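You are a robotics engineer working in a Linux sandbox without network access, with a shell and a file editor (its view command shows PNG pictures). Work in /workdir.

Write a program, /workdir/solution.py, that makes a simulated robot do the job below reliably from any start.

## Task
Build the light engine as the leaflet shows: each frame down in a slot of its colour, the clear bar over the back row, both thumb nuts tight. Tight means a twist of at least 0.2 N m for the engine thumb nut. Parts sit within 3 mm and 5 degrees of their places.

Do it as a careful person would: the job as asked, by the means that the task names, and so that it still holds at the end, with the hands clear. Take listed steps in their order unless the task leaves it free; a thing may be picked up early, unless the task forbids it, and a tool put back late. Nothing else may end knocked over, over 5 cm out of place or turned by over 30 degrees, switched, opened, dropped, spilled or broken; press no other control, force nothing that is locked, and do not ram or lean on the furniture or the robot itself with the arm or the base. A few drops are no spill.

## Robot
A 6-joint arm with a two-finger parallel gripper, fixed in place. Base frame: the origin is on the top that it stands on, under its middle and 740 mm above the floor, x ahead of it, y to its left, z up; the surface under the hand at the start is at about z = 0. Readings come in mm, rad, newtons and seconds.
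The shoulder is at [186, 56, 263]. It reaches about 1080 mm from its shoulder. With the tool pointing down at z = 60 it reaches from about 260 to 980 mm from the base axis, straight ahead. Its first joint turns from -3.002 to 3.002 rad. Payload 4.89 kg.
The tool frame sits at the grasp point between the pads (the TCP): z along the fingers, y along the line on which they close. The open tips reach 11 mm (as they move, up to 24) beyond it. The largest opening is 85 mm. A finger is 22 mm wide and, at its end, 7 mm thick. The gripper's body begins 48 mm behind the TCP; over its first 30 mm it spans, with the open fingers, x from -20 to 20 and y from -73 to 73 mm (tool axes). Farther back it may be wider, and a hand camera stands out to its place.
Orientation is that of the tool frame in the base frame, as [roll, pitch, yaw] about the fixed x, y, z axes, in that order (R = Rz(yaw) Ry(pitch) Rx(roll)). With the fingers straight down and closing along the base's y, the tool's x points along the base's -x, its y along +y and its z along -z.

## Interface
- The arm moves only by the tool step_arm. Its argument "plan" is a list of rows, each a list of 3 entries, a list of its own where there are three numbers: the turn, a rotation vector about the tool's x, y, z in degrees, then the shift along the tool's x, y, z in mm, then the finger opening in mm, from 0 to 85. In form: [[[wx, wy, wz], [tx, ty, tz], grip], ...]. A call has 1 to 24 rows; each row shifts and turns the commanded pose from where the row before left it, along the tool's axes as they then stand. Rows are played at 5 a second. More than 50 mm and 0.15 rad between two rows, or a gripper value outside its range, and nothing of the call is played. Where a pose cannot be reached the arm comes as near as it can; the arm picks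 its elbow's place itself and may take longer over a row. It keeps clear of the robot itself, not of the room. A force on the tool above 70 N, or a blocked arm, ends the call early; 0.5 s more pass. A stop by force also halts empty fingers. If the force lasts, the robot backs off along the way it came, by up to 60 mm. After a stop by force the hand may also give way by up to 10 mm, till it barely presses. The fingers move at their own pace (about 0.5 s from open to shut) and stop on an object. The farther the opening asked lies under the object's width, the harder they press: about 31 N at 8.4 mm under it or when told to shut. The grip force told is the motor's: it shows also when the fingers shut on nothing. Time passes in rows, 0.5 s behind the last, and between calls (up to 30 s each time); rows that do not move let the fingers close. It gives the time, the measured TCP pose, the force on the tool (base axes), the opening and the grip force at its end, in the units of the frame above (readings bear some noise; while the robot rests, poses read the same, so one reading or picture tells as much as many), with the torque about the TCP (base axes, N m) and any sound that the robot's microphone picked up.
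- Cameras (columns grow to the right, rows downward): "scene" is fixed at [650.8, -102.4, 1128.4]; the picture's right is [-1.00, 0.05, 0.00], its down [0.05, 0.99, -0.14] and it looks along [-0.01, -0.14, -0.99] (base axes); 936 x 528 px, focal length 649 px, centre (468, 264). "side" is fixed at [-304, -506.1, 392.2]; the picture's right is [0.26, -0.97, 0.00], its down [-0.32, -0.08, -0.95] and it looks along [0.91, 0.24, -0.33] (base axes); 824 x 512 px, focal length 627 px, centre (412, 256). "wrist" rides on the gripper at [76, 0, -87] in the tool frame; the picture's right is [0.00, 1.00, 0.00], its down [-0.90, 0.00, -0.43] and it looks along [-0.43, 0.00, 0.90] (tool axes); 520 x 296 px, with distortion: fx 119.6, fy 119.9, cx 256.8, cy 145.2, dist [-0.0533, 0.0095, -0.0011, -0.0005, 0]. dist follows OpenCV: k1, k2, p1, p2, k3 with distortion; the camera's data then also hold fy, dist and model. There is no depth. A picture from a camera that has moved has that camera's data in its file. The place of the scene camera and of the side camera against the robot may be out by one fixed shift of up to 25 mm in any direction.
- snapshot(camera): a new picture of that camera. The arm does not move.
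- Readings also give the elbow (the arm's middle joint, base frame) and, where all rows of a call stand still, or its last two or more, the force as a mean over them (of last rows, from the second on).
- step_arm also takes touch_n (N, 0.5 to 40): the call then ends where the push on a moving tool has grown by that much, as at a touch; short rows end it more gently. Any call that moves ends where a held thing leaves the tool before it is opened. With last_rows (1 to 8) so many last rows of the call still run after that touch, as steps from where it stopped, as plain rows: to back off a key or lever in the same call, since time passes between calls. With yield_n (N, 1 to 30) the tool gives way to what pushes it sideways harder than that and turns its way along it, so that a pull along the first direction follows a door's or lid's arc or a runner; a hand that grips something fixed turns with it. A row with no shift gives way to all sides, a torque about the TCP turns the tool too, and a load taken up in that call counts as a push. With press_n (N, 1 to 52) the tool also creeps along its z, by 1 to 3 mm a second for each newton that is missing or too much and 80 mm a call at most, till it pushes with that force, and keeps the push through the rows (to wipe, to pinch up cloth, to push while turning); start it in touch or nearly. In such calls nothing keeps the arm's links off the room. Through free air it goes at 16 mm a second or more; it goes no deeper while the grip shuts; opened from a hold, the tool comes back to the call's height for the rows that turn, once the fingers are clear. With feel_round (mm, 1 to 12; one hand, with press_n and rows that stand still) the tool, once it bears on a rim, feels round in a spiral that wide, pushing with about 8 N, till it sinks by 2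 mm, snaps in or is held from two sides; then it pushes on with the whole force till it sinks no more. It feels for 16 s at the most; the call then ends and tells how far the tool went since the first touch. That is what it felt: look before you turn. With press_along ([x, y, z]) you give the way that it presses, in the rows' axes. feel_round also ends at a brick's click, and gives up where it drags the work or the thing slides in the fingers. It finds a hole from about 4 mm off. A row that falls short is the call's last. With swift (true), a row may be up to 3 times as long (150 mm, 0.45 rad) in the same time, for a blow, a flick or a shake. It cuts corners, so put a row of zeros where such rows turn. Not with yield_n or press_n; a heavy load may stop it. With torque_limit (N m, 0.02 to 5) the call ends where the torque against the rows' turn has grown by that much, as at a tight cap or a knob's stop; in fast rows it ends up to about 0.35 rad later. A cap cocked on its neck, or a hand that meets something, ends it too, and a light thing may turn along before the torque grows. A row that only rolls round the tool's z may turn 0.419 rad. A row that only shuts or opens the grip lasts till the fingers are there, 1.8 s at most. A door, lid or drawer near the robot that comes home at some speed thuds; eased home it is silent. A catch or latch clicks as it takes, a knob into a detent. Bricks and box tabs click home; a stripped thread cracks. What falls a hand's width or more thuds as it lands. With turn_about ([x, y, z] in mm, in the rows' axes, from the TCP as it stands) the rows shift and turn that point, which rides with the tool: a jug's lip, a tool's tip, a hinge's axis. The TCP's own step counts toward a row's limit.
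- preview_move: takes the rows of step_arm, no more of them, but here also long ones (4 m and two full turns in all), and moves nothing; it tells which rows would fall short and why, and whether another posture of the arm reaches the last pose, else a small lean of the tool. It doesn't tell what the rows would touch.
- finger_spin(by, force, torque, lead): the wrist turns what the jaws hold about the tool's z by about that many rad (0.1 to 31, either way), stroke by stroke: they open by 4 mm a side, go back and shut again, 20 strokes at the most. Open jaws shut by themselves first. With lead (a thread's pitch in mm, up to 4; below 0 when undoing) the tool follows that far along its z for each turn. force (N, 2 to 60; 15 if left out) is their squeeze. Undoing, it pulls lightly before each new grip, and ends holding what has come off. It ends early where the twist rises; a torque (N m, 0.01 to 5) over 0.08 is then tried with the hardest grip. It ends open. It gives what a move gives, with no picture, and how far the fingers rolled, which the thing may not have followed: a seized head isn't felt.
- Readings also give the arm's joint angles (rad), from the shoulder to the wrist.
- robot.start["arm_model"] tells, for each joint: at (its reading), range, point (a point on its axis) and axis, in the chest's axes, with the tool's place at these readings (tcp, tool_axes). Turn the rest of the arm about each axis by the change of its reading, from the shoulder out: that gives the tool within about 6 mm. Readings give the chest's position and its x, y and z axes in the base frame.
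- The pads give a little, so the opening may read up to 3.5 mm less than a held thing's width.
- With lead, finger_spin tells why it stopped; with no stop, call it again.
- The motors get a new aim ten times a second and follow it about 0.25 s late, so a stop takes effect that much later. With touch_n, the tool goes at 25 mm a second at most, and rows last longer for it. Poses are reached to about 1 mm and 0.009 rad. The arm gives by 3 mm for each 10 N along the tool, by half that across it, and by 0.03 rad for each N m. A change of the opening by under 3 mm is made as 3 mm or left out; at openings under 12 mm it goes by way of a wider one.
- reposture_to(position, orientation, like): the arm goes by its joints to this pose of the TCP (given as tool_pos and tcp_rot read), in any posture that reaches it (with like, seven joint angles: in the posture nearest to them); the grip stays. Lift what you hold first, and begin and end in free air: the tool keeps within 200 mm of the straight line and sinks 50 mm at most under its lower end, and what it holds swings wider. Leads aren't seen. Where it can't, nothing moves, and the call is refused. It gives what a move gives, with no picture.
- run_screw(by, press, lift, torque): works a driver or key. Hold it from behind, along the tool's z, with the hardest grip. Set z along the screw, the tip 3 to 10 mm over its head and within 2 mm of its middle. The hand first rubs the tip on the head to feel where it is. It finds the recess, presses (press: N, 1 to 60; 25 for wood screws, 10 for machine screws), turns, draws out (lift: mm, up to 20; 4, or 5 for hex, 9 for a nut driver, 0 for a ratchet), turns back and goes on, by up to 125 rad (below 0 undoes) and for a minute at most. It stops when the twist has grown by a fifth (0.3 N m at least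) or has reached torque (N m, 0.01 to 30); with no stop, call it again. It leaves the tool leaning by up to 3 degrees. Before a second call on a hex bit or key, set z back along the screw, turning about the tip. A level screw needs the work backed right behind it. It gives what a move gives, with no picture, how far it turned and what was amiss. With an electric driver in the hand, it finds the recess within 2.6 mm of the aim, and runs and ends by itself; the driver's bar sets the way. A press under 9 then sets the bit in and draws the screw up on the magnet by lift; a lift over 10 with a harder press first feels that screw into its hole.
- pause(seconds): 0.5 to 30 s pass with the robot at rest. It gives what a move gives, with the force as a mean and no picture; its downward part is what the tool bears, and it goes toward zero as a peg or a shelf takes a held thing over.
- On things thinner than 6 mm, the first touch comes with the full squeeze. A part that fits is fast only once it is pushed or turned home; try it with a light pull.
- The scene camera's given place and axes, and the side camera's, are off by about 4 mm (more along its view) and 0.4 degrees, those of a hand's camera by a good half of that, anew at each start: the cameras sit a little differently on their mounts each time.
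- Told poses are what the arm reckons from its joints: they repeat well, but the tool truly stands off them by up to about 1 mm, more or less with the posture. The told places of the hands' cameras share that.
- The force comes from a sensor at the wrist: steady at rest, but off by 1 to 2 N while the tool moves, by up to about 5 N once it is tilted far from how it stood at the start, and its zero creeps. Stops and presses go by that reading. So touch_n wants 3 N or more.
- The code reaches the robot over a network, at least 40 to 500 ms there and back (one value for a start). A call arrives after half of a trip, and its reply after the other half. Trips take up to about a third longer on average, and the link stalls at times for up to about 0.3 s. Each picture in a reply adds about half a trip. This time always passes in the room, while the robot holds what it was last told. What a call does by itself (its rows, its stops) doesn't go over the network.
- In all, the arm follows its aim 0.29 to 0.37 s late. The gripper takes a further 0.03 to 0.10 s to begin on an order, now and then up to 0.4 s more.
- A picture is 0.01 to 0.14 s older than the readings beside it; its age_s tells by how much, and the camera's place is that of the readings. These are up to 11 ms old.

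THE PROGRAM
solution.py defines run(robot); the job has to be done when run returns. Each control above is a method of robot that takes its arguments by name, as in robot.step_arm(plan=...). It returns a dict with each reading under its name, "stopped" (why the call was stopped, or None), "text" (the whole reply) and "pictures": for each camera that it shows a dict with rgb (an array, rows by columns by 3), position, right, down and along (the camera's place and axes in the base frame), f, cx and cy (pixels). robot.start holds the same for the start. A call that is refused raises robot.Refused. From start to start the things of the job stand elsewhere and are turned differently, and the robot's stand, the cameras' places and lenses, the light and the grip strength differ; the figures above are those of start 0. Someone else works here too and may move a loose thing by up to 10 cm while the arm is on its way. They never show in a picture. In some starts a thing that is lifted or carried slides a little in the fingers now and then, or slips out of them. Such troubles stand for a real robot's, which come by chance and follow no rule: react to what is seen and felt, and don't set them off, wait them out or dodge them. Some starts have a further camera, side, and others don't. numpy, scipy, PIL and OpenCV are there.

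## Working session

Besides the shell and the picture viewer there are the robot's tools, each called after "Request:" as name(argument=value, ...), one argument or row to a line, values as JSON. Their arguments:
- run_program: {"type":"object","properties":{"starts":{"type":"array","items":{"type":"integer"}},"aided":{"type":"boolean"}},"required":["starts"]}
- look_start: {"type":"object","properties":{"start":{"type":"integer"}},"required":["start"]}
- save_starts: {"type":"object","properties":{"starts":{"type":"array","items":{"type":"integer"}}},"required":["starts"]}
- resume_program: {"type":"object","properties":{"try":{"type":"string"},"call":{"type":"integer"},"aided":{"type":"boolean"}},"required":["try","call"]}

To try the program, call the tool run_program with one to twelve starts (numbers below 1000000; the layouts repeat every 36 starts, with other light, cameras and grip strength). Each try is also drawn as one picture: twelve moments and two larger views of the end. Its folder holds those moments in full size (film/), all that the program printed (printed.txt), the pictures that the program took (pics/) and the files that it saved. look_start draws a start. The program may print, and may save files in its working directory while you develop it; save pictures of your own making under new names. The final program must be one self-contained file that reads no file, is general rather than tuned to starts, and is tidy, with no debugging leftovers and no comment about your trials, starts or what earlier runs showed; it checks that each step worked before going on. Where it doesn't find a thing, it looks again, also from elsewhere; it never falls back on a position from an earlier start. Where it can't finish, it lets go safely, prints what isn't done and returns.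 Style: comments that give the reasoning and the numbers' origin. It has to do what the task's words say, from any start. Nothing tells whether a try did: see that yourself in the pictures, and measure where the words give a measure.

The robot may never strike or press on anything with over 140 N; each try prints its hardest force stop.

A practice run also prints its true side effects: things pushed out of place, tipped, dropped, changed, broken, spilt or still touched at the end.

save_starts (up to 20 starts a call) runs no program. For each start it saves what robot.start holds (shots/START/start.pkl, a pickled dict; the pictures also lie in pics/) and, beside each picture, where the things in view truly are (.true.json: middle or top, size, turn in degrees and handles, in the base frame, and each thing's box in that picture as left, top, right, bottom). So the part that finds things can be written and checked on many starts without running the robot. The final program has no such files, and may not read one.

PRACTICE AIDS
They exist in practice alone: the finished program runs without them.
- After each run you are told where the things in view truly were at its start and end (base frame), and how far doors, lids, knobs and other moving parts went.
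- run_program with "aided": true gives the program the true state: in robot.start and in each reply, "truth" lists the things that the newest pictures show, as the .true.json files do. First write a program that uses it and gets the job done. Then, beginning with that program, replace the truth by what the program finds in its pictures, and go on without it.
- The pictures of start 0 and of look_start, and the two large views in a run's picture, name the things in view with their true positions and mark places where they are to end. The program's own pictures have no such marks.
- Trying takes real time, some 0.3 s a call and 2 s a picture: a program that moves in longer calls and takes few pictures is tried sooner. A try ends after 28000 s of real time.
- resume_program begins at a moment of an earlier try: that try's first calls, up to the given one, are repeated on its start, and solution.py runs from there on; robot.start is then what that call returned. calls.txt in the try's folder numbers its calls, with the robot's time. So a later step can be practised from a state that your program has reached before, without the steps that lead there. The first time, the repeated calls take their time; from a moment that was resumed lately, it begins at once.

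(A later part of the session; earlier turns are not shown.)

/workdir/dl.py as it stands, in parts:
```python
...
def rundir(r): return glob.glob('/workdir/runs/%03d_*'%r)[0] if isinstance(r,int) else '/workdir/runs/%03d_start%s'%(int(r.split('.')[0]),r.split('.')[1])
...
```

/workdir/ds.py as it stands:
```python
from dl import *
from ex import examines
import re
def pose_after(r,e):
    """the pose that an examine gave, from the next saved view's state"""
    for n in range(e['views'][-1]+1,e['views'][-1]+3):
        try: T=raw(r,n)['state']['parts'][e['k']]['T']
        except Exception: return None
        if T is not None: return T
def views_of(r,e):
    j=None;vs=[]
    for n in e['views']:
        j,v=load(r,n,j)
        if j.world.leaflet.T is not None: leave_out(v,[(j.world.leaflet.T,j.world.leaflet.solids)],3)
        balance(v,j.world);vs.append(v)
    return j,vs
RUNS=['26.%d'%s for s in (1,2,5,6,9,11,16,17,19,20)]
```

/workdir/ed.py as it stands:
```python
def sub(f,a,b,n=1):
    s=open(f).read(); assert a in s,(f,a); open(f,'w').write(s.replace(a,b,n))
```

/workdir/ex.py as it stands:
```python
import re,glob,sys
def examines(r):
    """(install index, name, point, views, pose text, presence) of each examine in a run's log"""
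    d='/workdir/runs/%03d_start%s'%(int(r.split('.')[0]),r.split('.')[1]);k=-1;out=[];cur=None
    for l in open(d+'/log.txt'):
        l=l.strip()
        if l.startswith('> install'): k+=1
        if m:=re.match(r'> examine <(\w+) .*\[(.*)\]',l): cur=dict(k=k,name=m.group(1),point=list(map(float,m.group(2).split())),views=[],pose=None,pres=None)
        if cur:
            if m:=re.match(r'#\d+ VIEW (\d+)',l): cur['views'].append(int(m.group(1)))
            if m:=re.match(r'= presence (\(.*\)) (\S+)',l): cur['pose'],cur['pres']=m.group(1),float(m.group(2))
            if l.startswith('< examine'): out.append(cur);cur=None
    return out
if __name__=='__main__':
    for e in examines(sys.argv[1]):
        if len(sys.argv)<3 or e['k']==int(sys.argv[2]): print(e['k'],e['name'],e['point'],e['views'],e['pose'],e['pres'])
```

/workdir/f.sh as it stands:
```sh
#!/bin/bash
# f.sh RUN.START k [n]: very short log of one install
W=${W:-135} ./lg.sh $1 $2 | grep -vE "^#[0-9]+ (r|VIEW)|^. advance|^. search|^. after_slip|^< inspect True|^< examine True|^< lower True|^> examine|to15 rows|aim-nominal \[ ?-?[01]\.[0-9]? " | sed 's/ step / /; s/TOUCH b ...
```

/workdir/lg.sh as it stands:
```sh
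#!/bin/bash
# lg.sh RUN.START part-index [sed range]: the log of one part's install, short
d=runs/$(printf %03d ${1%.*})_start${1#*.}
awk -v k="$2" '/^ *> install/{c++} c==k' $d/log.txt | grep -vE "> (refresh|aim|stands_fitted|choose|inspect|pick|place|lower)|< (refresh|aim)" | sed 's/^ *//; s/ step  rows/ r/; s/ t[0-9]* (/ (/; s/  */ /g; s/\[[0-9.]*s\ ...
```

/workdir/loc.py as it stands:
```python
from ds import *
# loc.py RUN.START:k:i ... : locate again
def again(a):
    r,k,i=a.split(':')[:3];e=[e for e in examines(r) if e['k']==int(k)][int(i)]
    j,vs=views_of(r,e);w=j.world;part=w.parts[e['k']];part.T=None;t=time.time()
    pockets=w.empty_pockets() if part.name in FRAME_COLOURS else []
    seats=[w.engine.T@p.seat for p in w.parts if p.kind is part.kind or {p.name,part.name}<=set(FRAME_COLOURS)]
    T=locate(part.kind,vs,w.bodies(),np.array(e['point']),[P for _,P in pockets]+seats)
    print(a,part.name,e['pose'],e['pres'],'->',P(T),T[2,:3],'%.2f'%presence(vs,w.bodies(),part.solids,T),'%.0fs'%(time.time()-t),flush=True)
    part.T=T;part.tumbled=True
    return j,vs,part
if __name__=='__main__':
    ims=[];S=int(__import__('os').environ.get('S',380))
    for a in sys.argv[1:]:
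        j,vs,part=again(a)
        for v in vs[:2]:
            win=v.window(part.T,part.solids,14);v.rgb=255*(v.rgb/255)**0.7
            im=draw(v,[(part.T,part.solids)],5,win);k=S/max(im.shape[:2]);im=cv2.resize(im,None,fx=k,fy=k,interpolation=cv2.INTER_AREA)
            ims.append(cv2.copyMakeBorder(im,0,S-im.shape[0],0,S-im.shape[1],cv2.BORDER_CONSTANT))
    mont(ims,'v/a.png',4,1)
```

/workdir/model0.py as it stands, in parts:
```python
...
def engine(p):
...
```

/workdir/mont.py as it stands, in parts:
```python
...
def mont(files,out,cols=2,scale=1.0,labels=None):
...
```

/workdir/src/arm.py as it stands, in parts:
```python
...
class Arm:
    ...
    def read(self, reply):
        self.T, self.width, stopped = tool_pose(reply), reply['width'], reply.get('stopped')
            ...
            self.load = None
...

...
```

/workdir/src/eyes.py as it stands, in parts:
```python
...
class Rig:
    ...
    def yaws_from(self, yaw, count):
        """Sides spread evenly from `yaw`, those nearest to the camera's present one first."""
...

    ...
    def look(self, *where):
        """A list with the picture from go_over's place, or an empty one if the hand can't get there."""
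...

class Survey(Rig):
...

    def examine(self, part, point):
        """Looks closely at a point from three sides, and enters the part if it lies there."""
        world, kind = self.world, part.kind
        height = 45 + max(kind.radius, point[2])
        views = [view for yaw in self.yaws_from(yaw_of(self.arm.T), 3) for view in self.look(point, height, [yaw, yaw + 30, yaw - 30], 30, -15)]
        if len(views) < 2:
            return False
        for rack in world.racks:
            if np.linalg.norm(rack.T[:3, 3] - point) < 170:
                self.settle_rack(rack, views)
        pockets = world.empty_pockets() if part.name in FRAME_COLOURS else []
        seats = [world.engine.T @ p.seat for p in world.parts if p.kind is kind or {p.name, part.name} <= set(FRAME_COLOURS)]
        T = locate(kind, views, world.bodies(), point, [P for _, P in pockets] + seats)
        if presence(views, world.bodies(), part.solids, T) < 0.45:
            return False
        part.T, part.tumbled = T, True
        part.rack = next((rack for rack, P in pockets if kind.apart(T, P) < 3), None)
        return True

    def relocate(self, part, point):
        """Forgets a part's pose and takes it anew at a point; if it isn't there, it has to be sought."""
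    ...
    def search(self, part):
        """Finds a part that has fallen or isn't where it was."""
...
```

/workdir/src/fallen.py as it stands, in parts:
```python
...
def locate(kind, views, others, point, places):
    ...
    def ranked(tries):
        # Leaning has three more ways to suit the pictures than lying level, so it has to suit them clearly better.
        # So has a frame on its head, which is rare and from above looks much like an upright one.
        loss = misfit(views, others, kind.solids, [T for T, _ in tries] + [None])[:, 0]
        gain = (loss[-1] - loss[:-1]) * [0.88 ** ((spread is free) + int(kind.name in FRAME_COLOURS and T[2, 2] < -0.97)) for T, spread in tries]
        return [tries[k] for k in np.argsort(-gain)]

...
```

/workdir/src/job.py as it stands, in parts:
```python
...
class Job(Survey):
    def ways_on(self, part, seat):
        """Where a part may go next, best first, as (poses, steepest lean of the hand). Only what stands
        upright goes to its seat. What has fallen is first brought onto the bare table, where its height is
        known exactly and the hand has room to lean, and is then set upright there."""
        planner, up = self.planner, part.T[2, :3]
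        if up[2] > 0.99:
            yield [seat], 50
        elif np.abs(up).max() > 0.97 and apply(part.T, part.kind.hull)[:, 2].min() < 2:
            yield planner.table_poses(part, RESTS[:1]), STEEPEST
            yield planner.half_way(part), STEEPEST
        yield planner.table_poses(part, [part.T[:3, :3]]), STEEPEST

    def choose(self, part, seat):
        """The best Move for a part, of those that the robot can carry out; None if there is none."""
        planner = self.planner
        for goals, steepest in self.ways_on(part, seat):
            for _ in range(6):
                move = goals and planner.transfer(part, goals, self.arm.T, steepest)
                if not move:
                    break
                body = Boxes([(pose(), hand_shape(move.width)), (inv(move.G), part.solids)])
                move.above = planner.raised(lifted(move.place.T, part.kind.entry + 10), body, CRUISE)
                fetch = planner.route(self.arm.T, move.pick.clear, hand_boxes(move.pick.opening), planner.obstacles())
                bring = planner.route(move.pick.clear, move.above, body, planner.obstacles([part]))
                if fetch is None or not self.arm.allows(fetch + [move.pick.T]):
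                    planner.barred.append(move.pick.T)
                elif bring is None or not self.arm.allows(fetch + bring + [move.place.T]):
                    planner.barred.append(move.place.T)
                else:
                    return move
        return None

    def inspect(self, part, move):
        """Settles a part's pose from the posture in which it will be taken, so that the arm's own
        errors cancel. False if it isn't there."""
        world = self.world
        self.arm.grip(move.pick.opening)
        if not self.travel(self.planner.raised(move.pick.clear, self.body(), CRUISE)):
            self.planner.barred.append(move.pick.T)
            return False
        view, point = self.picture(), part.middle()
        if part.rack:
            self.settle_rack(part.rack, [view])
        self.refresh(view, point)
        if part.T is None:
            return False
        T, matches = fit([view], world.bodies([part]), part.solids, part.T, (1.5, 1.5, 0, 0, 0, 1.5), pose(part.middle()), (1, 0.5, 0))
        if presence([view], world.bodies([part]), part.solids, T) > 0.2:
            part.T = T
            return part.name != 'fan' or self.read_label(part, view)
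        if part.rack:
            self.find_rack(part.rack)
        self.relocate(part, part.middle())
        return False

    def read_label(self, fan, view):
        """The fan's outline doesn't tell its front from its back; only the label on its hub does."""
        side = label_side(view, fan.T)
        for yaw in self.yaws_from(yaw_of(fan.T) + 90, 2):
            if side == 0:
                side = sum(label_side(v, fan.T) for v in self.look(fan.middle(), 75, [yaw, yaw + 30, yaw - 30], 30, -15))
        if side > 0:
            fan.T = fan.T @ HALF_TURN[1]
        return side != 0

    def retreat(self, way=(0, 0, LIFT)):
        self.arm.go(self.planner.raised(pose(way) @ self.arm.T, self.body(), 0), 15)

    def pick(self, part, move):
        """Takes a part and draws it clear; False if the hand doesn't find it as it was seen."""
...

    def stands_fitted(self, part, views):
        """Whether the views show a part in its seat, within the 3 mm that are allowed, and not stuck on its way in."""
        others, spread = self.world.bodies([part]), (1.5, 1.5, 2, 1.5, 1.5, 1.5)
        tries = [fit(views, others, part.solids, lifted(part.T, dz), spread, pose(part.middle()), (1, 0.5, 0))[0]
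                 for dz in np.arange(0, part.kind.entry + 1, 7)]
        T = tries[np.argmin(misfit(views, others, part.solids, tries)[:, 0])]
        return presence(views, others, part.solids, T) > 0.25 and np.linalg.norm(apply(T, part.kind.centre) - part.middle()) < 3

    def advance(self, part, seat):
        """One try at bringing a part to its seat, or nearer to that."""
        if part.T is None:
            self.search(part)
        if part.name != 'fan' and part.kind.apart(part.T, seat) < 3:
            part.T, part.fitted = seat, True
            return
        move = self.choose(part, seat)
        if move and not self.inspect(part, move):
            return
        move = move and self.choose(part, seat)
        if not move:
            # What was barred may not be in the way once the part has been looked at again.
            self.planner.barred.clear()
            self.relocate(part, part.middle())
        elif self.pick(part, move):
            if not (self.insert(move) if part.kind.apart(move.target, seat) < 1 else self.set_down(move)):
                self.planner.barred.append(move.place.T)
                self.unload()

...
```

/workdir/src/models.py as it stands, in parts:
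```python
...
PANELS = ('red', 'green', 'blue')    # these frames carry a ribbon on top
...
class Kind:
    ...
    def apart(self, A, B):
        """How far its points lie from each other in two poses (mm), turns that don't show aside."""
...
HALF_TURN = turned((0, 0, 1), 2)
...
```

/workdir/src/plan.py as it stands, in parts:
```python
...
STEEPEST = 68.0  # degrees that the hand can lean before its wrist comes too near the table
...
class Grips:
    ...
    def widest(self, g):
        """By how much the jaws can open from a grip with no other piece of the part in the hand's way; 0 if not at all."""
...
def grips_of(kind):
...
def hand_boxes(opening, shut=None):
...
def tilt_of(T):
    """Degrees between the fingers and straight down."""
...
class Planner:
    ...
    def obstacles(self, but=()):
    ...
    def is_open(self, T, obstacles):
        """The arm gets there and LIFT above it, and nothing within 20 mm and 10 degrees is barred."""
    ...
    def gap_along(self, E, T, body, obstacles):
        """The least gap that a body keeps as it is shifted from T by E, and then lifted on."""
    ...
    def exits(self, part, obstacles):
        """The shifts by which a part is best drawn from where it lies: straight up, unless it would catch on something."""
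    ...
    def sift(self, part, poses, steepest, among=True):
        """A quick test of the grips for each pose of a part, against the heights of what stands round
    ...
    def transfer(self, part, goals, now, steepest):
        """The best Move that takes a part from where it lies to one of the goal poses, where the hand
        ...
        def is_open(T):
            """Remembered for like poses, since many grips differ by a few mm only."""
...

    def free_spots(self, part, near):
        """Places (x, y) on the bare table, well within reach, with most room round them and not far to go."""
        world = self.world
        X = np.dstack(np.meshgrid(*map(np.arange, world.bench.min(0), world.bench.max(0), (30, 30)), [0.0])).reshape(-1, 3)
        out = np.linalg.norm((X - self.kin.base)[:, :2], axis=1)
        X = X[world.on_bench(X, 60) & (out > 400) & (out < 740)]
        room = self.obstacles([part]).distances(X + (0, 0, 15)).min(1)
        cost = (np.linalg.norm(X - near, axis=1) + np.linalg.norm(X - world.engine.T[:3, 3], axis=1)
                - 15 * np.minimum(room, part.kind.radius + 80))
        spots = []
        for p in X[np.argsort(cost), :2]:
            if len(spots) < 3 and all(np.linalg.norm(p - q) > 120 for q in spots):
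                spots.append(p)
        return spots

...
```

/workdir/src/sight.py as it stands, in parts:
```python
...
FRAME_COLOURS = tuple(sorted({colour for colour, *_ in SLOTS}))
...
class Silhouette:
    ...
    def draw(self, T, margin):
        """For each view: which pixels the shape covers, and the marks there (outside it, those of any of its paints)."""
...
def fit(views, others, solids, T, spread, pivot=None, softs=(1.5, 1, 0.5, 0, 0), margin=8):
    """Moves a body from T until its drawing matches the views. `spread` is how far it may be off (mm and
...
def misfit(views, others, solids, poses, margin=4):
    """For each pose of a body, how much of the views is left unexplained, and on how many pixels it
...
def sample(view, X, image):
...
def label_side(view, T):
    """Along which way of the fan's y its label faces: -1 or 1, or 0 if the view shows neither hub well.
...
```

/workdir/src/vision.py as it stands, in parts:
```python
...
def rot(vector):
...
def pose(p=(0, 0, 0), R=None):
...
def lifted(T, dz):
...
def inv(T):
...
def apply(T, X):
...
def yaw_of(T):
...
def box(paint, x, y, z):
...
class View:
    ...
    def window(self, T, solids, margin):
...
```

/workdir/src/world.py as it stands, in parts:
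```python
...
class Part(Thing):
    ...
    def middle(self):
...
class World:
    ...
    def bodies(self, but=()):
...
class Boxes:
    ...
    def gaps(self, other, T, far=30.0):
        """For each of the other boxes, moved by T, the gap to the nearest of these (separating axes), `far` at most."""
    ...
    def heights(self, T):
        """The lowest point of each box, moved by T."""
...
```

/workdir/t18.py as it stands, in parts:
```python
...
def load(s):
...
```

```bash
cd /workdir; export OMP_NUM_THREADS=1 OPENBLAS_NUM_THREADS=1
cat > t30.py <<'E'
from ds import *
# features of every single-view stands_fitted call
def calls(r):
    L=[l.strip() for l in open(rundir(r)+'/log.txt')];k=-1;out=[]
    for i,l in enumerate(L):
        if l.startswith('> install'): k+=1
        if (m:=re.match(r'> stands_fitted <(\w+) \((\S+) (\S+) (\S+)',l)) and l.endswith('[View]') and (v:=re.match(r'#\d+ VIEW (\d+)',L[i-1])):
            res=next(x for x in L[i:] if x.startswith('< stands_fitted')).split()[2]
            after=''
            if res=='False':
                after=next((x for x in L[i+3:i+60] if x.startswith('= presence')),'')
            out.append((int(v.group(1)),m.group(1),np.array([float(m.group(q)) for q in (2,3,4)]),res,after))
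    return out
def feats(w,part,views):
    others=w.bodies([part])
    tries=[fit(views,others,part.solids,lifted(part.T,dz),(0.4,0.4,2,1.5,1.5,0.5),pose(part.middle()),(1,0.5,0))[0] for dz in np.arange(0,part.kind.entry+1,7)]
    m=misfit(views,others,part.solids,tries+[None]);gain=m[-1,0]-m[:-1,0]
    return gain,m[:-1,1],[apply(T,part.kind.centre)[2]-part.middle()[2] for T in tries]
if __name__=='__main__':
  for r in sys.argv[1:]:
    j=None
    for n,name,p,res,after in calls(r):
        try: j,v=load(r,n,j)
        except Exception as e: print(r,n,e);continue
        w=j.world;part=min((q for q in w.parts if q.T is not None and q.name==name),key=lambda q:np.linalg.norm(q.T[:3,3]-p))
        g,px,dz=feats(w,part,[v]);k=1+np.argmax(g[1:])
        print(r,n,name,res,'p0 %.2f px %d ratio %.2f dz0 %.1f dzk %.1f'%(g[0]/(px[0]+20),px[0],g[k]/g[0],dz[0],dz[k]),after,flush=True)
E
(python3 t30.py 26.1 26.2 26.5 26.6 26.9 24.12 > o1.txt 2>&1 &  python3 t30.py 26.11 26.16 26.17 26.19 26.20 24.10 > o2.txt 2>&1; wait); cat o1.txt o2.txt > o.txt; wc -l o.txt; awk '$4!="True" || $10>0.95 || $6<0.35 || $12>2 || $12<-2' o.txt | cut -c1-150
```

```text
239 o.txt
26.2 39 brown False p0 0.35 px 352 ratio 1.40 dz0 1.9 dzk 5.0 = presence (728.1 -379.3 52.1 y135.7 u180.0) 0.91
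26.2 358 bar True p0 0.51 px 5746 ratio 0.84 dz0 -2.3 dzk 2.5 
26.5 12 prism True p0 0.81 px 626 ratio 0.96 dz0 1.1 dzk 5.1 
26.5 27 brown True p0 0.40 px 334 ratio 0.96 dz0 1.4 dzk 5.3 
26.5 166 white False p0 1.16 px 336 ratio 1.03 dz0 0.6 dzk 5.0 = presence (738.8 -93.6 12.2 y90.2 u0.0) 1.22
26.5 190 fan True p0 1.94 px 515 ratio 1.03 dz0 -0.0 dzk 2.1 
26.6 199 fan True p0 1.93 px 580 ratio 0.97 dz0 0.6 dzk 2.4 
26.6 215 lens True p0 1.80 px 1809 ratio 1.00 dz0 1.2 dzk 1.9 
26.6 220 bar True p0 0.37 px 6626 ratio 1.02 dz0 -0.8 dzk 4.0 
26.9 25 prism True p0 0.54 px 637 ratio 1.01 dz0 1.6 dzk 5.2 
26.9 112 orange True p0 1.46 px 234 ratio 0.97 dz0 0.4 dzk 5.8 
26.9 298 bar True p0 0.36 px 6250 ratio 1.05 dz0 -0.1 dzk 12.6 
24.12 60 blue True p0 0.70 px 108 ratio 1.37 dz0 0.4 dzk 13.6 
24.12 329 lens True p0 1.77 px 1816 ratio 0.99 dz0 -0.0 dzk 0.6 
24.12 481 nut True p0 1.64 px 303 ratio 0.89 dz0 2.2 dzk 5.0 
26.11 12 prism False p0 0.60 px 498 ratio 0.91 dz0 0.2 dzk 5.6 = presence (650.8 -379.2 11.9 y179.8 u0.0) 0.94
26.16 24 prism True p0 0.53 px 476 ratio 0.99 dz0 1.0 dzk 6.4 
26.16 207 fan False p0 1.55 px 520 ratio 1.03 dz0 0.2 dzk 2.6 = presence (611.8 -270.0 12.3 y0.1 u0.0) 1.70
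26.16 213 fan False p0 1.61 px 504 ratio 0.87 dz0 -0.7 dzk 2.7 = presence (612.1 -269.5 12.3 y0.2 u0.0) 1.71
26.16 219 fan False p0 1.64 px 517 ratio 0.84 dz0 0.0 dzk 2.6 = presence (611.9 -269.7 12.4 y-0.3 u0.0) 1.75
26.16 225 fan False p0 1.48 px 527 ratio 1.01 dz0 1.0 dzk 2.8 = presence (612.3 -270.0 12.5 y0.0 u0.0) 1.70
26.16 231 fan False p0 1.55 px 523 ratio 0.87 dz0 -0.2 dzk 2.7 = presence (611.7 -269.7 12.2 y0.1 u0.0) 1.63
26.16 280 lens True p0 1.63 px 1620 ratio 0.99 dz0 0.4 dzk 1.4 
26.16 289 bar True p0 0.38 px 6244 ratio 0.99 dz0 -0.2 dzk 4.8 
26.17 114 white True p0 0.99 px 366 ratio 1.00 dz0 1.2 dzk 4.8 
26.17 143 lens True p0 1.56 px 1790 ratio 1.00 dz0 0.7 dzk 1.6 
26.19 336 bar True p0 0.37 px 6295 ratio 1.00 dz0 -0.1 dzk 3.9 
26.20 290 fan False p0 1.69 px 526 ratio 0.99 dz0 2.6 dzk 4.6 = presence (488.1 -379.6 12.4 y179.2 u0.0) 1.47
26.20 296 fan False p0 1.69 px 534 ratio 1.05 dz0 2.5 dzk 4.8 = presence (488.0 -380.0 12.2 y179.6 u0.0) 1.43
26.20 302 fan False p0 1.68 px 526 ratio 1.01 dz0 1.4 dzk 3.6 = presence (488.1 -379.2 52.0 y-0.4 u180.0) 1.45
26.20 313 fan True p0 1.83 px 519 ratio 0.98 dz0 2.1 dzk 4.2 
26.20 360 lens False p0 0.31 px 1734 ratio 1.29 dz0 -0.3 dzk 5.7 = presence (679.2 -313.1 36.5 y42.4 u90.0) 0.49
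26.20 397 bar True p0 0.33 px 5988 ratio 0.92 dz0 -0.5 dzk 4.5 
26.20 413 nut False p0 2.10 px 296 ratio 1.08 dz0 2.7 dzk 5.0 
24.10 240 orange True p0 0.58 px 101 ratio 2.28 dz0 0.4 dzk 13.9 
24.10 373 fan True p0 2.30 px 249 ratio 0.97 dz0 1.0 dzk 6.0 
24.10 392 lens True p0 1.65 px 1131 ratio 0.99 dz0 2.8 dzk 3.3 
24.10 413 bar False p0 0.36 px 6252 ratio 1.16 dz0 5.0 dzk 9.9 = presence (548.2 -194.8 54.2 y0.0 u0.0) 0.76
```

```bash
cd /workdir; export OMP_NUM_THREADS=1 OPENBLAS_NUM_THREADS=1
cat > t31.py <<'E'
from t30 import *
for r in sys.argv[1:]:
    L=[l.strip() for l in open(rundir(r)+'/log.txt')]
    for i,l in enumerate(L):
        if l.startswith('> doubtful'):
            ns=[]
            for x in L[i+1:]:
                if m:=re.match(r'#\d+ VIEW (\d+)',x): ns.append(int(m.group(1)))
                if x.startswith('> stands_f') or x.startswith('< doubtful'): break
            if not ns: continue
            j,vs=views_of(r,dict(views=ns));w=j.world
            for k,part in enumerate(w.parts):
                if part.fitted:
                    g,px,dz=feats(w,part,vs);q=1+np.argmax(g[1:])
                    print(r,ns[0],k,part.name,'p0 %.2f px %d ratio %.2f dz0 %.1f dzk %.1f'%(g[0]/(px[0]+20),px[0],g[q]/g[0],dz[0],dz[q]),'BAR' if w.parts[17].fitted else '',flush=True)
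E
(python3 t31.py 26.1 26.2 26.5 26.6 26.9 > o1.txt 2>&1 &  python3 t31.py 26.16 26.17 26.19 26.20 24.10 24.12 > o2.txt 2>&1; wait); cat o1.txt o2.txt > o.txt; wc -l o.txt; awk '$10>1.0 || $6<0.35 || $12>2 || $12<-2' o.txt | cut -c1-150
```

```text
291 o.txt
26.2 367 12 pink p0 4.51 px 6 ratio 1.58 dz0 -0.2 dzk 12.3 BAR
26.6 216 0 prism p0 0.86 px 1032 ratio 1.02 dz0 0.4 dzk 2.1 
26.6 229 8 purple p0 3.50 px 88 ratio 1.02 dz0 0.2 dzk 6.7 BAR
26.6 229 12 pink p0 2.07 px 12 ratio 2.41 dz0 -0.1 dzk 11.7 BAR
26.6 229 13 white p0 8.57 px 14 ratio 1.04 dz0 -0.0 dzk 10.6 BAR
26.9 392 12 pink p0 3.97 px 7 ratio 1.96 dz0 -0.1 dzk 12.5 BAR
26.16 339 12 pink p0 2.60 px 3 ratio 3.48 dz0 -0.2 dzk 12.2 BAR
26.16 339 13 white p0 5.99 px 22 ratio 1.19 dz0 -0.0 dzk 11.1 BAR
26.16 339 16 lens p0 1.29 px 2347 ratio 1.02 dz0 0.5 dzk 0.9 BAR
26.17 187 12 pink p0 2.30 px 7 ratio 3.43 dz0 -0.1 dzk 12.4 BAR
26.19 363 0 prism p0 0.93 px 1013 ratio 1.01 dz0 0.3 dzk 2.0 BAR
26.19 363 12 pink p0 3.55 px 3 ratio 2.28 dz0 -0.1 dzk 12.0 BAR
26.19 363 17 bar p0 0.49 px 11301 ratio 1.02 dz0 0.4 dzk 2.4 BAR
```

```bash
cd /workdir; export OMP_NUM_THREADS=1 OPENBLAS_NUM_THREADS=1
cat > e1.py <<'E'
from ed import sub
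J='src/job.py';Y='src/eyes.py'
sub(J,'''        planner, up = self.planner, part.T[2, :3]
        if up[2] > 0.99:
            yield [seat], 50
        elif np.abs(up).max() > 0.97 and apply(part.T, part.kind.hull)[:, 2].min() < 2:
''','''        planner = self.planner
        if part.T[2, 2] > 0.99:
            yield [seat], 50
        elif planner.lies_free(part):
''')
sub('src/plan.py','''    def free_spots(self''','''    def lies_free(self, part):
        """A part rests on the table alone: flat on a face, or in any way with nothing near it to lean on."""
        room = self.obstacles([part]).gaps(grips_of(part.kind).own, part.T).min()
        return apply(part.T, part.kind.hull)[:, 2].min() < 2 and (np.abs(part.T[2, :3]).max() > 0.97 or room > 5)

    def free_spots(self''')
s=open(J).read()
a=s.index('    def read_label');b=s.index('    def retreat')
s=s[:a]+s[b:]
s=s.replace("self.read_label(part, view)","self.read_label(part, [view])")
a=s.index('    def stands_fitted');b=s.index('    def advance')
s=s[:a]+'''    def stands_fitted(self, part, views):
        """Whether the views show a part down in its seat, and not stuck on its way in. The guides leave it
        no play sideways. A part that is stuck is explained a third better, or more, by a higher pose."""
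        others, spread = self.world.bodies([part]), (0.4, 0.4, 2, 1.5, 1.5, 0.5)
        tries = [fit(views, others, part.solids, lifted(part.T, dz), spread, pose(part.middle()), (1, 0.5, 0))[0]
                 for dz in np.arange(0, part.kind.entry + 1, 7)]
        loss, pixels = misfit(views, others, part.solids, tries + [None]).T
        down, *higher = loss[-1] - loss[:-1]
        return down > 0.25 * (pixels[0] + 20) and 1.2 * down > max(higher) and tries[0][2, 3] < part.T[2, 3] + 3

'''+s[b:]
s=s.replace("if part.name != 'fan' and part.kind.apart(part.T, seat) < 3:","if part.tumbled and part.kind.apart(part.T, seat) < 3:")
open(J,'w').write(s)
sub(Y,'''    def examine(self, part, point):''','''    def read_label(self, fan, views):
        """The fan's outline doesn't tell its front from its back; only the label on its hub does."""
        side = sum(label_side(view, fan.T) for view in views)
        for yaw in self.yaws_from(yaw_of(fan.T) + 90, 2):
            if side == 0:
                side = sum(label_side(view, fan.T) for view in self.look(fan.middle(), 75, [yaw, yaw + 30, yaw - 30], 30, -15))
        if side > 0:
            fan.T = fan.T @ HALF_TURN[1]
        return side != 0

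    def examine(self, part, point):''')
sub(Y,'''        part.rack = next((rack for rack, P in pockets if kind.apart(T, P) < 3), None)
        return True''','''        part.rack = next((rack for rack, P in pockets if kind.apart(T, P) < 3), None)
        if part.name == 'fan':
            self.read_label(part, views)
        return True''')
E
python3 e1.py; for a in "26.19 10" "26.6 9" ; do ./f.sh $a 28; echo; done
```

```text
> install <orange (310 -230 6 y170 u0)>
< choose Move(w36 (310 -230 57 y80 u180) o50 -> (422 -231 63 y90 u180) o50 engine) 
= presence (309 -230 6 y170 u0) 1.63
#818 to5 (309 -230 56 y80 u179) F [-0 1 1. ] w49 
< pick True 
> insert Move(w36 (309 -230 57 y80 u180) o50 -> (422 -231 63 y90 u180) o50 engine)
DROPPED orange (422 -230 110 y90 u180)
= peaks [[ 422. -218 22. ] [ 277. -408 40. ]]
= presence (410 -225 20 y136 u40) 1.65
> relocate <orange (410 -225 20 y136 u40)> [ 423 -221 35.2]
= presence (410 -225 20 y136 u40) 1.41
< relocate None 
< choose None 
> relocate <orange (410 -225 20 y136 u40)> [ 423 -221 35.5]
= presence (410 -225 20 y136 u40) 1.39
< relocate None 
< choose None 
> relocate <orange (410 -225 20 y136 u40)> [ 423 -221 35.4]
= presence (410 -225 20 y136 u40) 1.37
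< relocate None 
< choose None 
> relocate <orange (410 -225 20 y136 u40)> [ 423 -221 35.6]
= presence (410 -225 20 y136 u40) 1.43
< relocate None 
< choose None 
> relocate <orange (410 -225 20 y136 u40)> [ 423 -221 35.4]
= presence (410 -225 20 y136 u39) 1.44
< relocate None 

> install <purple (291 -347 6 y-0 u0)>
< choose Move(w36 (291 -347 57 y89 u180) o50 -> (497 -193 63 y134 u180) o50 engine) 
= presence (291 -347 6 y-0 u0) 1.26
#523 to5 (292 -347 57 y89 u179) F [-0 0 -0.1] w49 
< pick True 
> insert Move(w36 (291 -347 57 y89 u180) o50 -> (497 -193 63 y134 u180) o50 engine)
DROPPED purple (497 -192 112 y135 u179)
= peaks [[ 442 -250. 22. ] [ 527 -280. 22.1]]
= presence (440 -250 52 y46 u180) 1.26
> relocate <purple (440 -250 52 y46 u180)> [ 440 -250 32. ]
= presence (440 -250 52 y46 u180) 1.29
< relocate None 
< choose None 
> relocate <purple (440 -250 52 y46 u180)> [ 440 -250 32. ]
= presence (440 -250 52 y46 u180) 1.19
< relocate None 
< choose None 
> relocate <purple (440 -250 52 y46 u180)> [ 440 -250 32. ]
= presence (440 -250 52 y46 u180) 1.26
< relocate None 
< choose None 
> relocate <purple (440 -250 52 y46 u180)> [ 440 -250 32. ]
= presence (440 -250 52 y46 u180) 1.26
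< relocate None 
< choose None 
> relocate <purple (440 -250 52 y46 u180)> [ 440 -250 32. ]
= presence (440 -250 52 y46 u180) 1.21
< relocate None 
```

```bash
cd /workdir; export OMP_NUM_THREADS=1 OPENBLAS_NUM_THREADS=1; S=330 python3 loc.py 26.19:9:0 26.6:8:0
```

```text
26.19:9:0 orange (410.6 -225.3 20.0 y136.5 u40.3) 1.65 -> (410.6 -225.2 20.0 y-43.6 u40.2) [-0.41 -0.5   0.76] 1.61 10s
26.6:8:0 purple (440.5 -250.5 52.0 y46.2 u180.0) 1.26 -> (440.7 -250.3 12.0 y46.3 u0.0) [-0.  0.  1.] 1.08 9s
```

View /workdir/v/a.png

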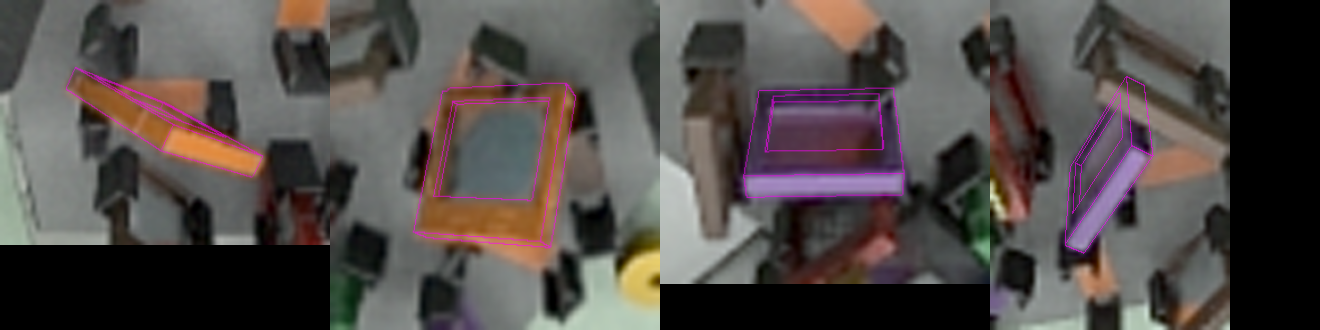

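```bash
cd /workdir; export OMP_NUM_THREADS=1 OPENBLAS_NUM_THREADS=1; ./f.sh 26.2 6 14; cat > t32.py <<'E'
from ds import *
# upright against upside down, for all examines of frames that gave either
for r in RUNS:
    done=set()
    for i,e in enumerate(examines(r)):
        if e['name'] in FRAME_COLOURS and e['pose'] and e['pres']>.45:
            u=float(re.search(r'u(\S+)\)',e['pose']).group(1));key=(e['k'],e['pose'][:4])
            if u<170 or key in done: continue
            done.add(key);T=pose_after(r,e)
            if T is None: continue
            j,vs=views_of(r,e);w=j.world;part=w.parts[e['k']];part.T=None;o=w.bodies()
            F=T@pose((0,0,20),rot([np.pi,0,0]))@pose((0,0,-20))
            Ts=[fit(vs,o,part.solids,X,(3,3,0,0,0,5),pose(apply(X,part.kind.centre)),(1,.5,0))[0] for X in (T,F)]
            m=misfit(vs,o,part.solids,Ts+[None])[:,0];g=m[-1]-m[:-1]
            print(r,e['k'],e['name'],e['pose'],e['pres'],'upright/down %.2f'%(g[1]/g[0]),flush=True)
E
python3 t32.py
```

```text
> install <brown (875 -307 6 y12 u0)>
< choose Move(w36 (875 -307 57 y102 u180) o50 -> (728 -379 63 y45 u180) o50 engine) 
= presence (875 -307 6 y12 u0) 1.49
#197 to5 (875 -306 56 y102 u179) F [-0 1 0.3] w49 
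< pick True 
> insert Move(w36 (875 -307 57 y102 u180) o50 -> (728 -379 63 y45 u180) o50 engine)
> enter (728 -379 62 y45 u179) 21.00
#205 to6 (728 -379 89 y44 u179) F [-0 0 -0.1] w36 
#206 to8 (728 -379 62 y44 u179) F [0. 0 0.6] w36 STOP 22: T
< enter True 
= presence (728 -379 17 y-44 u1) 0.57
< stands_fitted False 
> relocate <brown (728 -379 12 y-45 u0)> [ 728 -379 32. ]
= presence (728 -379 52 y135 u180) 0.91
26.1 4 brown (246.5 -554.7 40.0 y-179.2 u180.0) 3.04 upright/down 0.99
26.1 4 brown (186.5 -434.5 40.0 y0.0 u180.0) 3.02 upright/down 1.02
26.1 5 brown (363.3 -525.2 40.0 y-45.2 u180.0) 2.95 upright/down 0.95
26.2 5 brown (728.1 -379.3 52.1 y135.7 u180.0) 0.91 upright/down 0.93
26.2 5 brown (512.6 -196.0 40.0 y-45.3 u180.0) 3.07 upright/down 1.00
26.2 5 brown (632.8 12.8 40.0 y179.2 u180.0) 2.96 upright/down 0.98
26.2 5 brown (693.9 -15.5 40.0 y-179.4 u180.0) 3.0 upright/down 1.00
26.2 5 brown (663.6 -197.3 40.0 y-0.4 u180.0) 3.25 upright/down 1.00
26.2 5 brown (664.1 -197.7 40.0 y180.0 u180.0) 3.19 upright/down 1.00
26.2 5 brown (783.7 15.6 40.0 y-179.9 u180.0) 3.02 upright/down 0.99
26.2 5 brown (662.7 -197.2 40.0 y179.6 u180.0) 3.43 upright/down 0.97
26.6 11 teal (192.1 -565.1 40.0 y-44.7 u180.0) 2.08 upright/down 1.01
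26.11 6 brown (631.1 -75.6 40.0 y-179.7 u180.0) 2.84 upright/down 0.98
26.11 6 brown (750.9 -46.3 40.0 y179.3 u180.0) 2.76 upright/down 0.98
26.11 6 brown (630.7 -76.2 40.0 y-45.5 u180.0) 3.01 upright/down 1.01
26.11 6 brown (540.7 14.6 40.0 y179.0 u180.0) 2.84 upright/down 1.01
26.20 4 brown (486.6 -393.0 52.0 y-162.0 u180.0) 1.27 upright/down 0.98
26.20 4 brown (189.9 -617.1 40.0 y-27.3 u180.0) 2.82 upright/down 0.97
26.20 4 brown (244.7 -612.8 40.0 y179.7 u180.0) 3.03 upright/down 0.96
26.20 4 brown (123.1 -587.5 40.0 y179.1 u180.0) 2.94 upright/down 0.97
26.20 4 brown (183.2 -612.5 40.0 y0.1 u180.0) 3.0 upright/down 0.94
26.20 4 brown (212.3 -612.5 40.0 y-0.2 u180.0) 2.89 upright/down 0.98
26.20 4 brown (181.9 -613.0 40.0 y179.6 u180.0) 2.81 upright/down 0.99
26.20 5 brown (723.1 12.8 40.0 y-90.4 u180.0) 2.97 upright/down 1.00
26.20 5 brown (692.9 12.3 40.0 y-90.3 u180.0) 2.94 upright/down 1.02
26.20 5 brown (663.9 12.3 40.0 y-90.6 u180.0) 3.0 upright/down 1.01
26.20 13 white (660.9 12.5 40.0 y-90.1 u180.0) 1.52 upright/down 1.03
```

```bash
cd /workdir; export OMP_NUM_THREADS=1 OPENBLAS_NUM_THREADS=1; cat > t33.py <<'E'
from ds import *
ims=[];S=250
for r,k,pre in [('26.2',5,'(728.1'),('26.2',5,'(662.7'),('26.20',4,'(183.2'),('26.1',5,'(363.3'),('26.6',11,'(192.1'),('26.20',13,'(660.9')]:
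    e=next(e for e in examines(r) if e['k']==k and e['pose'] and e['pose'].startswith(pre))
    T=pose_after(r,e);j,vs=views_of(r,e);part=j.world.parts[k]
    F=T@pose((0,0,20),rot([np.pi,0,0]))@pose((0,0,-20))
    v=max(vs,key=lambda v:abs(apply(inv(T),v.T[:3,3])[1]))
    v.rgb=255*(v.rgb/255)**0.6
    for X,ed in ((T,False),(F,True),(T,True)):
        im=draw(v,[(X,part.solids)],6,v.window(T,part.solids,6),ed);q=S/max(im.shape[:2]);im=cv2.resize(im,None,fx=q,fy=q,interpolation=cv2.INTER_AREA)
        ims.append(cv2.copyMakeBorder(im,0,S-im.shape[0],0,S-im.shape[1],cv2.BORDER_CONSTANT))
mont(ims,'v/a.png',6,1)
E
python3 t33.py
```

```text
(no output)
```

View /workdir/v/a.png

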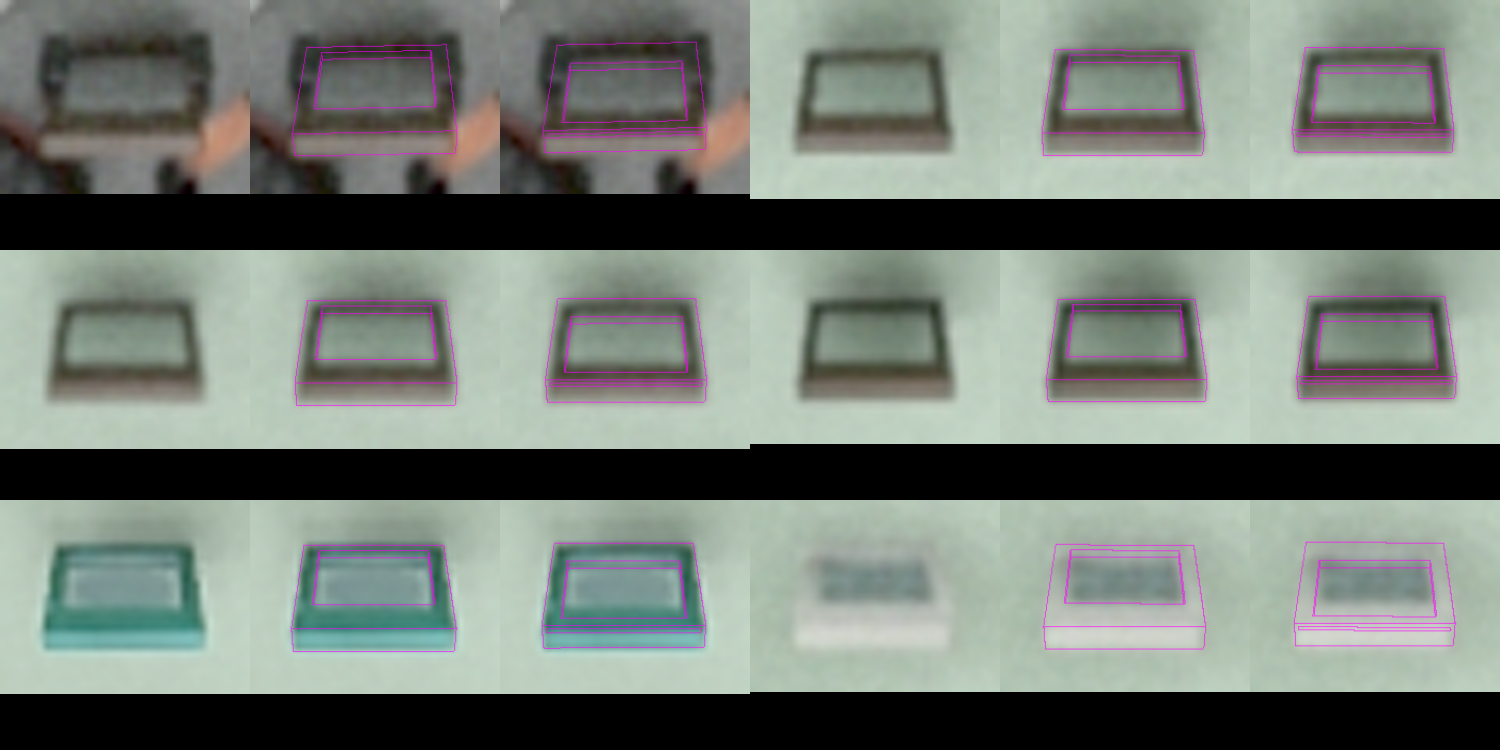

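```bash
cd /workdir; export OMP_NUM_THREADS=1 OPENBLAS_NUM_THREADS=1; cat > t34.py <<'E'
from ds import *
def shape(colour,lo,hi,hw,th):
    solids = [box(colour, (-18, 18), (-3, 3), z) for z in ((1.3, lo), (hi, 40))] + [box(colour, (-17, 17), (-2, 2), (0, 1.3))]
    solids += [box(colour, (s * hw, s * 18), (-3, 3), (lo, hi)) for s in (-1, 1)]
    solids.append(box('pane.', (-hw, hw), (-th, th), (lo, hi)))
    if colour in PANELS: solids.append(box('ribbon', (-9.5, 9.5), (-1, 1), (40, 50)))
    return solids
ims=[];S=250;seen={}
for r in RUNS:
    for e in examines(r):
        if e['name'] in FRAME_COLOURS and e['pose'] and e['pres']>1.2:
            z=float(e['pose'].split()[2]);u=float(re.search(r'u(\S+)\)',e['pose']).group(1))
            if not(abs(u-90)<1 and z<4) or seen.get(e['name'],0)>=(4 if e['name']=='brown' else 1): continue
            T=pose_after(r,e)
            if T is None: continue
            seen[e['name']]=seen.get(e['name'],0)+1
            j,vs=views_of(r,e);part=j.world.parts[e['k']]
            # rectified picture of the upper face
            s=np.sign(T[2,1]);X=np.array([[(x,3*s,z) for x in np.arange(-25,25,.2)] for z in np.arange(45,-5,-.2)])
            im=np.mean([sample(v,apply(T,X),v.rgb) for v in vs],0);im=(255*(np.clip(im,0,255)/255)**.6).astype(np.uint8)[:,:,::-1].copy()
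            for zz in (0,4.2,30.3,40): cv2.line(im,(0,int((45-zz)*5)),(25,int((45-zz)*5)),(255,0,255))
            ims.append(im);print(r,e['k'],e['name'])
mont(ims,'v/a.png',6,1)
E
python3 t34.py
```

```text
26.1 4 brown
26.1 4 brown
26.1 4 brown
26.1 5 brown
26.2 12 pink
26.5 7 yellow
26.5 8 purple
26.5 13 white
26.6 11 teal
26.9 1 red
26.16 2 green
26.16 3 blue
26.16 10 orange
```

View /workdir/v/a.png

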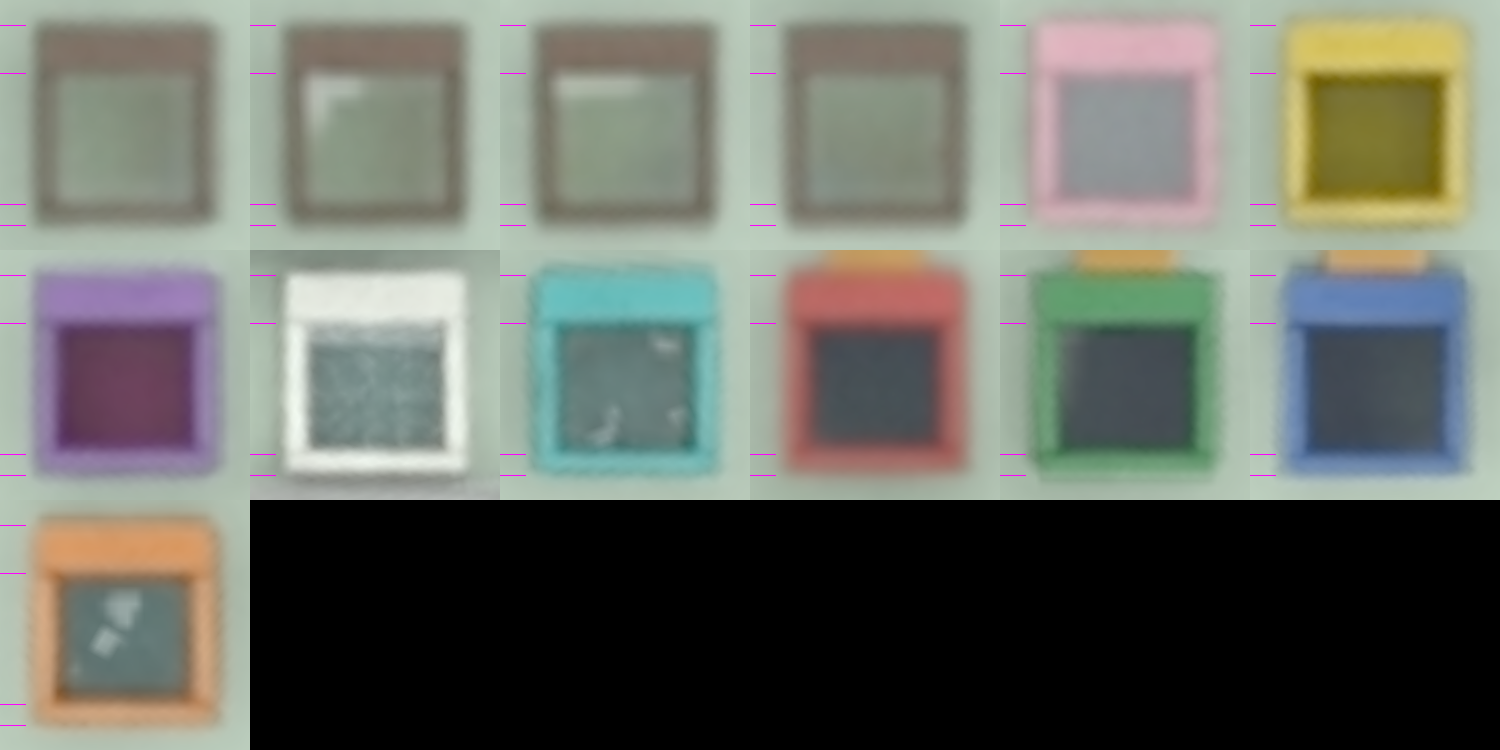

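```bash
cd /workdir; export OMP_NUM_THREADS=1 OPENBLAS_NUM_THREADS=1
python3 - <<'E'
from ed import sub
sub('src/fallen.py','''[0.88 ** ((spread is free) + int(kind.name in FRAME_COLOURS and T[2, 2] < -0.97)) for T, spread in tries]''',
'''[(0.88 if spread is free else 1) * (0.91 if kind.name in FRAME_COLOURS and T[2, 2] < -0.97 else 1)
                                         for T, spread in tries]''')
E
cat > t35.py <<'E'
from loc import *
for a in sys.argv[1:]:
    j,vs,part=again(a);pl=j.planner;g=grips_of(part.kind);ob=pl.obstacles([part])
    starts,ups=pl.sift(part,[part.T],STEEPEST);ok=np.isfinite(ups);print('sift',ok.sum(),'of',ok.size)
    ex=pl.exits(part,ob);print('exits',[E[:3,3] for E in ex])
    rows=[]
    for s,k in zip(*np.nonzero(ok)):
        T=starts[s]@g.G[k];h=hand_boxes(g.width[k]+6,g.width[k])
        rows.append((min(ob.gaps(h,T,6).min(),2*h.heights(T).min()+.5),g.cost[k],g.width[k],tilt_of(T),pl.is_open(T,ob),g.widest(k),max(pl.gap_along(E,T,hand_boxes(g.width[k]+6),ob) for E in ex)))
    for r in sorted(rows,key=lambda r:-r[0])[:6]: print(np.array(r,float))
    for goals,st in j.ways_on(part,j.world.engine.T@part.seat):
        m=goals and pl.transfer(part,goals,j.arm.T,st);print(len(goals),m and (m.width,P(m.pick.T),P(m.target)))
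E
python3 t35.py 26.19:9:0 26.6:8:0
```

```text
26.19:9:0 orange (410.6 -225.3 20.0 y136.5 u40.3) 1.65 -> (410.6 -225.2 20.0 y-43.6 u40.2) [-0.41 -0.5   0.76] 1.61 10s
sift 20176 of 137664
exits [array([ 0.,  0., 45.]), array([20.,  0., 45.]), array([ 0., 20., 45.]), array([-14.14,  14.14,  45.  ]), array([ 14.14, -14.14,  45.  ])]
[ 6.    2.29  6.   40.2   1.   14.    3.  ]
[ 6.    2.29  6.   40.2   1.   14.    3.  ]
[ 6.    1.94  6.   40.2   1.   14.    3.  ]
[ 6.    1.94  6.   40.2   1.   14.    3.  ]
[ 6.    1.59  6.   40.2   1.   14.    3.  ]
[ 6.    1.59  6.   40.2   1.   14.    3.  ]
24 None
26.6:8:0 purple (440.5 -250.5 52.0 y46.2 u180.0) 1.26 -> (440.5 -250.5 52.0 y46.1 u180.0) [-0. -0. -1.] 1.25 8s
Still running in the background as job /tmp/bash_jobs.1000/79dd8faa1042 (pid 10939).
```

```bash
cd /workdir; kill -- -$(cat /tmp/bash_jobs.1000/79dd8faa1042/pid); export OMP_NUM_THREADS=1 OPENBLAS_NUM_THREADS=1
cat > t35.py <<'E'
from loc import *
import collections
for a in sys.argv[1:]:
    j,vs,part=again(a);pl=j.planner
    C=collections.Counter();st0=Planner.stances
    def st(self,poses,now,width,*how):
        r=st0(self,poses,now,width,*how);C[('pick' if len(how)>2 else 'place',width,bool(r))]+=1;return r
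    Planner.stances=st
    for goals,s in j.ways_on(part,j.world.engine.T@part.seat):
        t=time.time();m=goals and pl.transfer(part,goals,j.arm.T,s);print(len(goals),m and (m.width,P(m.pick.T),P(m.target)),dict(C),'%.0fs'%(time.time()-t));C.clear()
    Planner.stances=st0
E
timeout 200 python3 t35.py 26.19:9:0 26.6:8:0
```

```text
26.19:9:0 orange (410.6 -225.3 20.0 y136.5 u40.3) 1.65 -> (410.6 -225.2 20.0 y-43.6 u40.2) [-0.41 -0.5   0.76] 1.61 11s
24 None {('pick', np.int64(36), False): 600} 9s
26.6:8:0 purple (440.5 -250.5 52.0 y46.2 u180.0) 1.26 -> (440.5 -250.5 52.0 y46.1 u180.0) [-0. -0. -1.] 1.25 9s
24 None {('pick', np.int64(36), False): 546, ('pick', np.int64(6), False): 54} 5s
```

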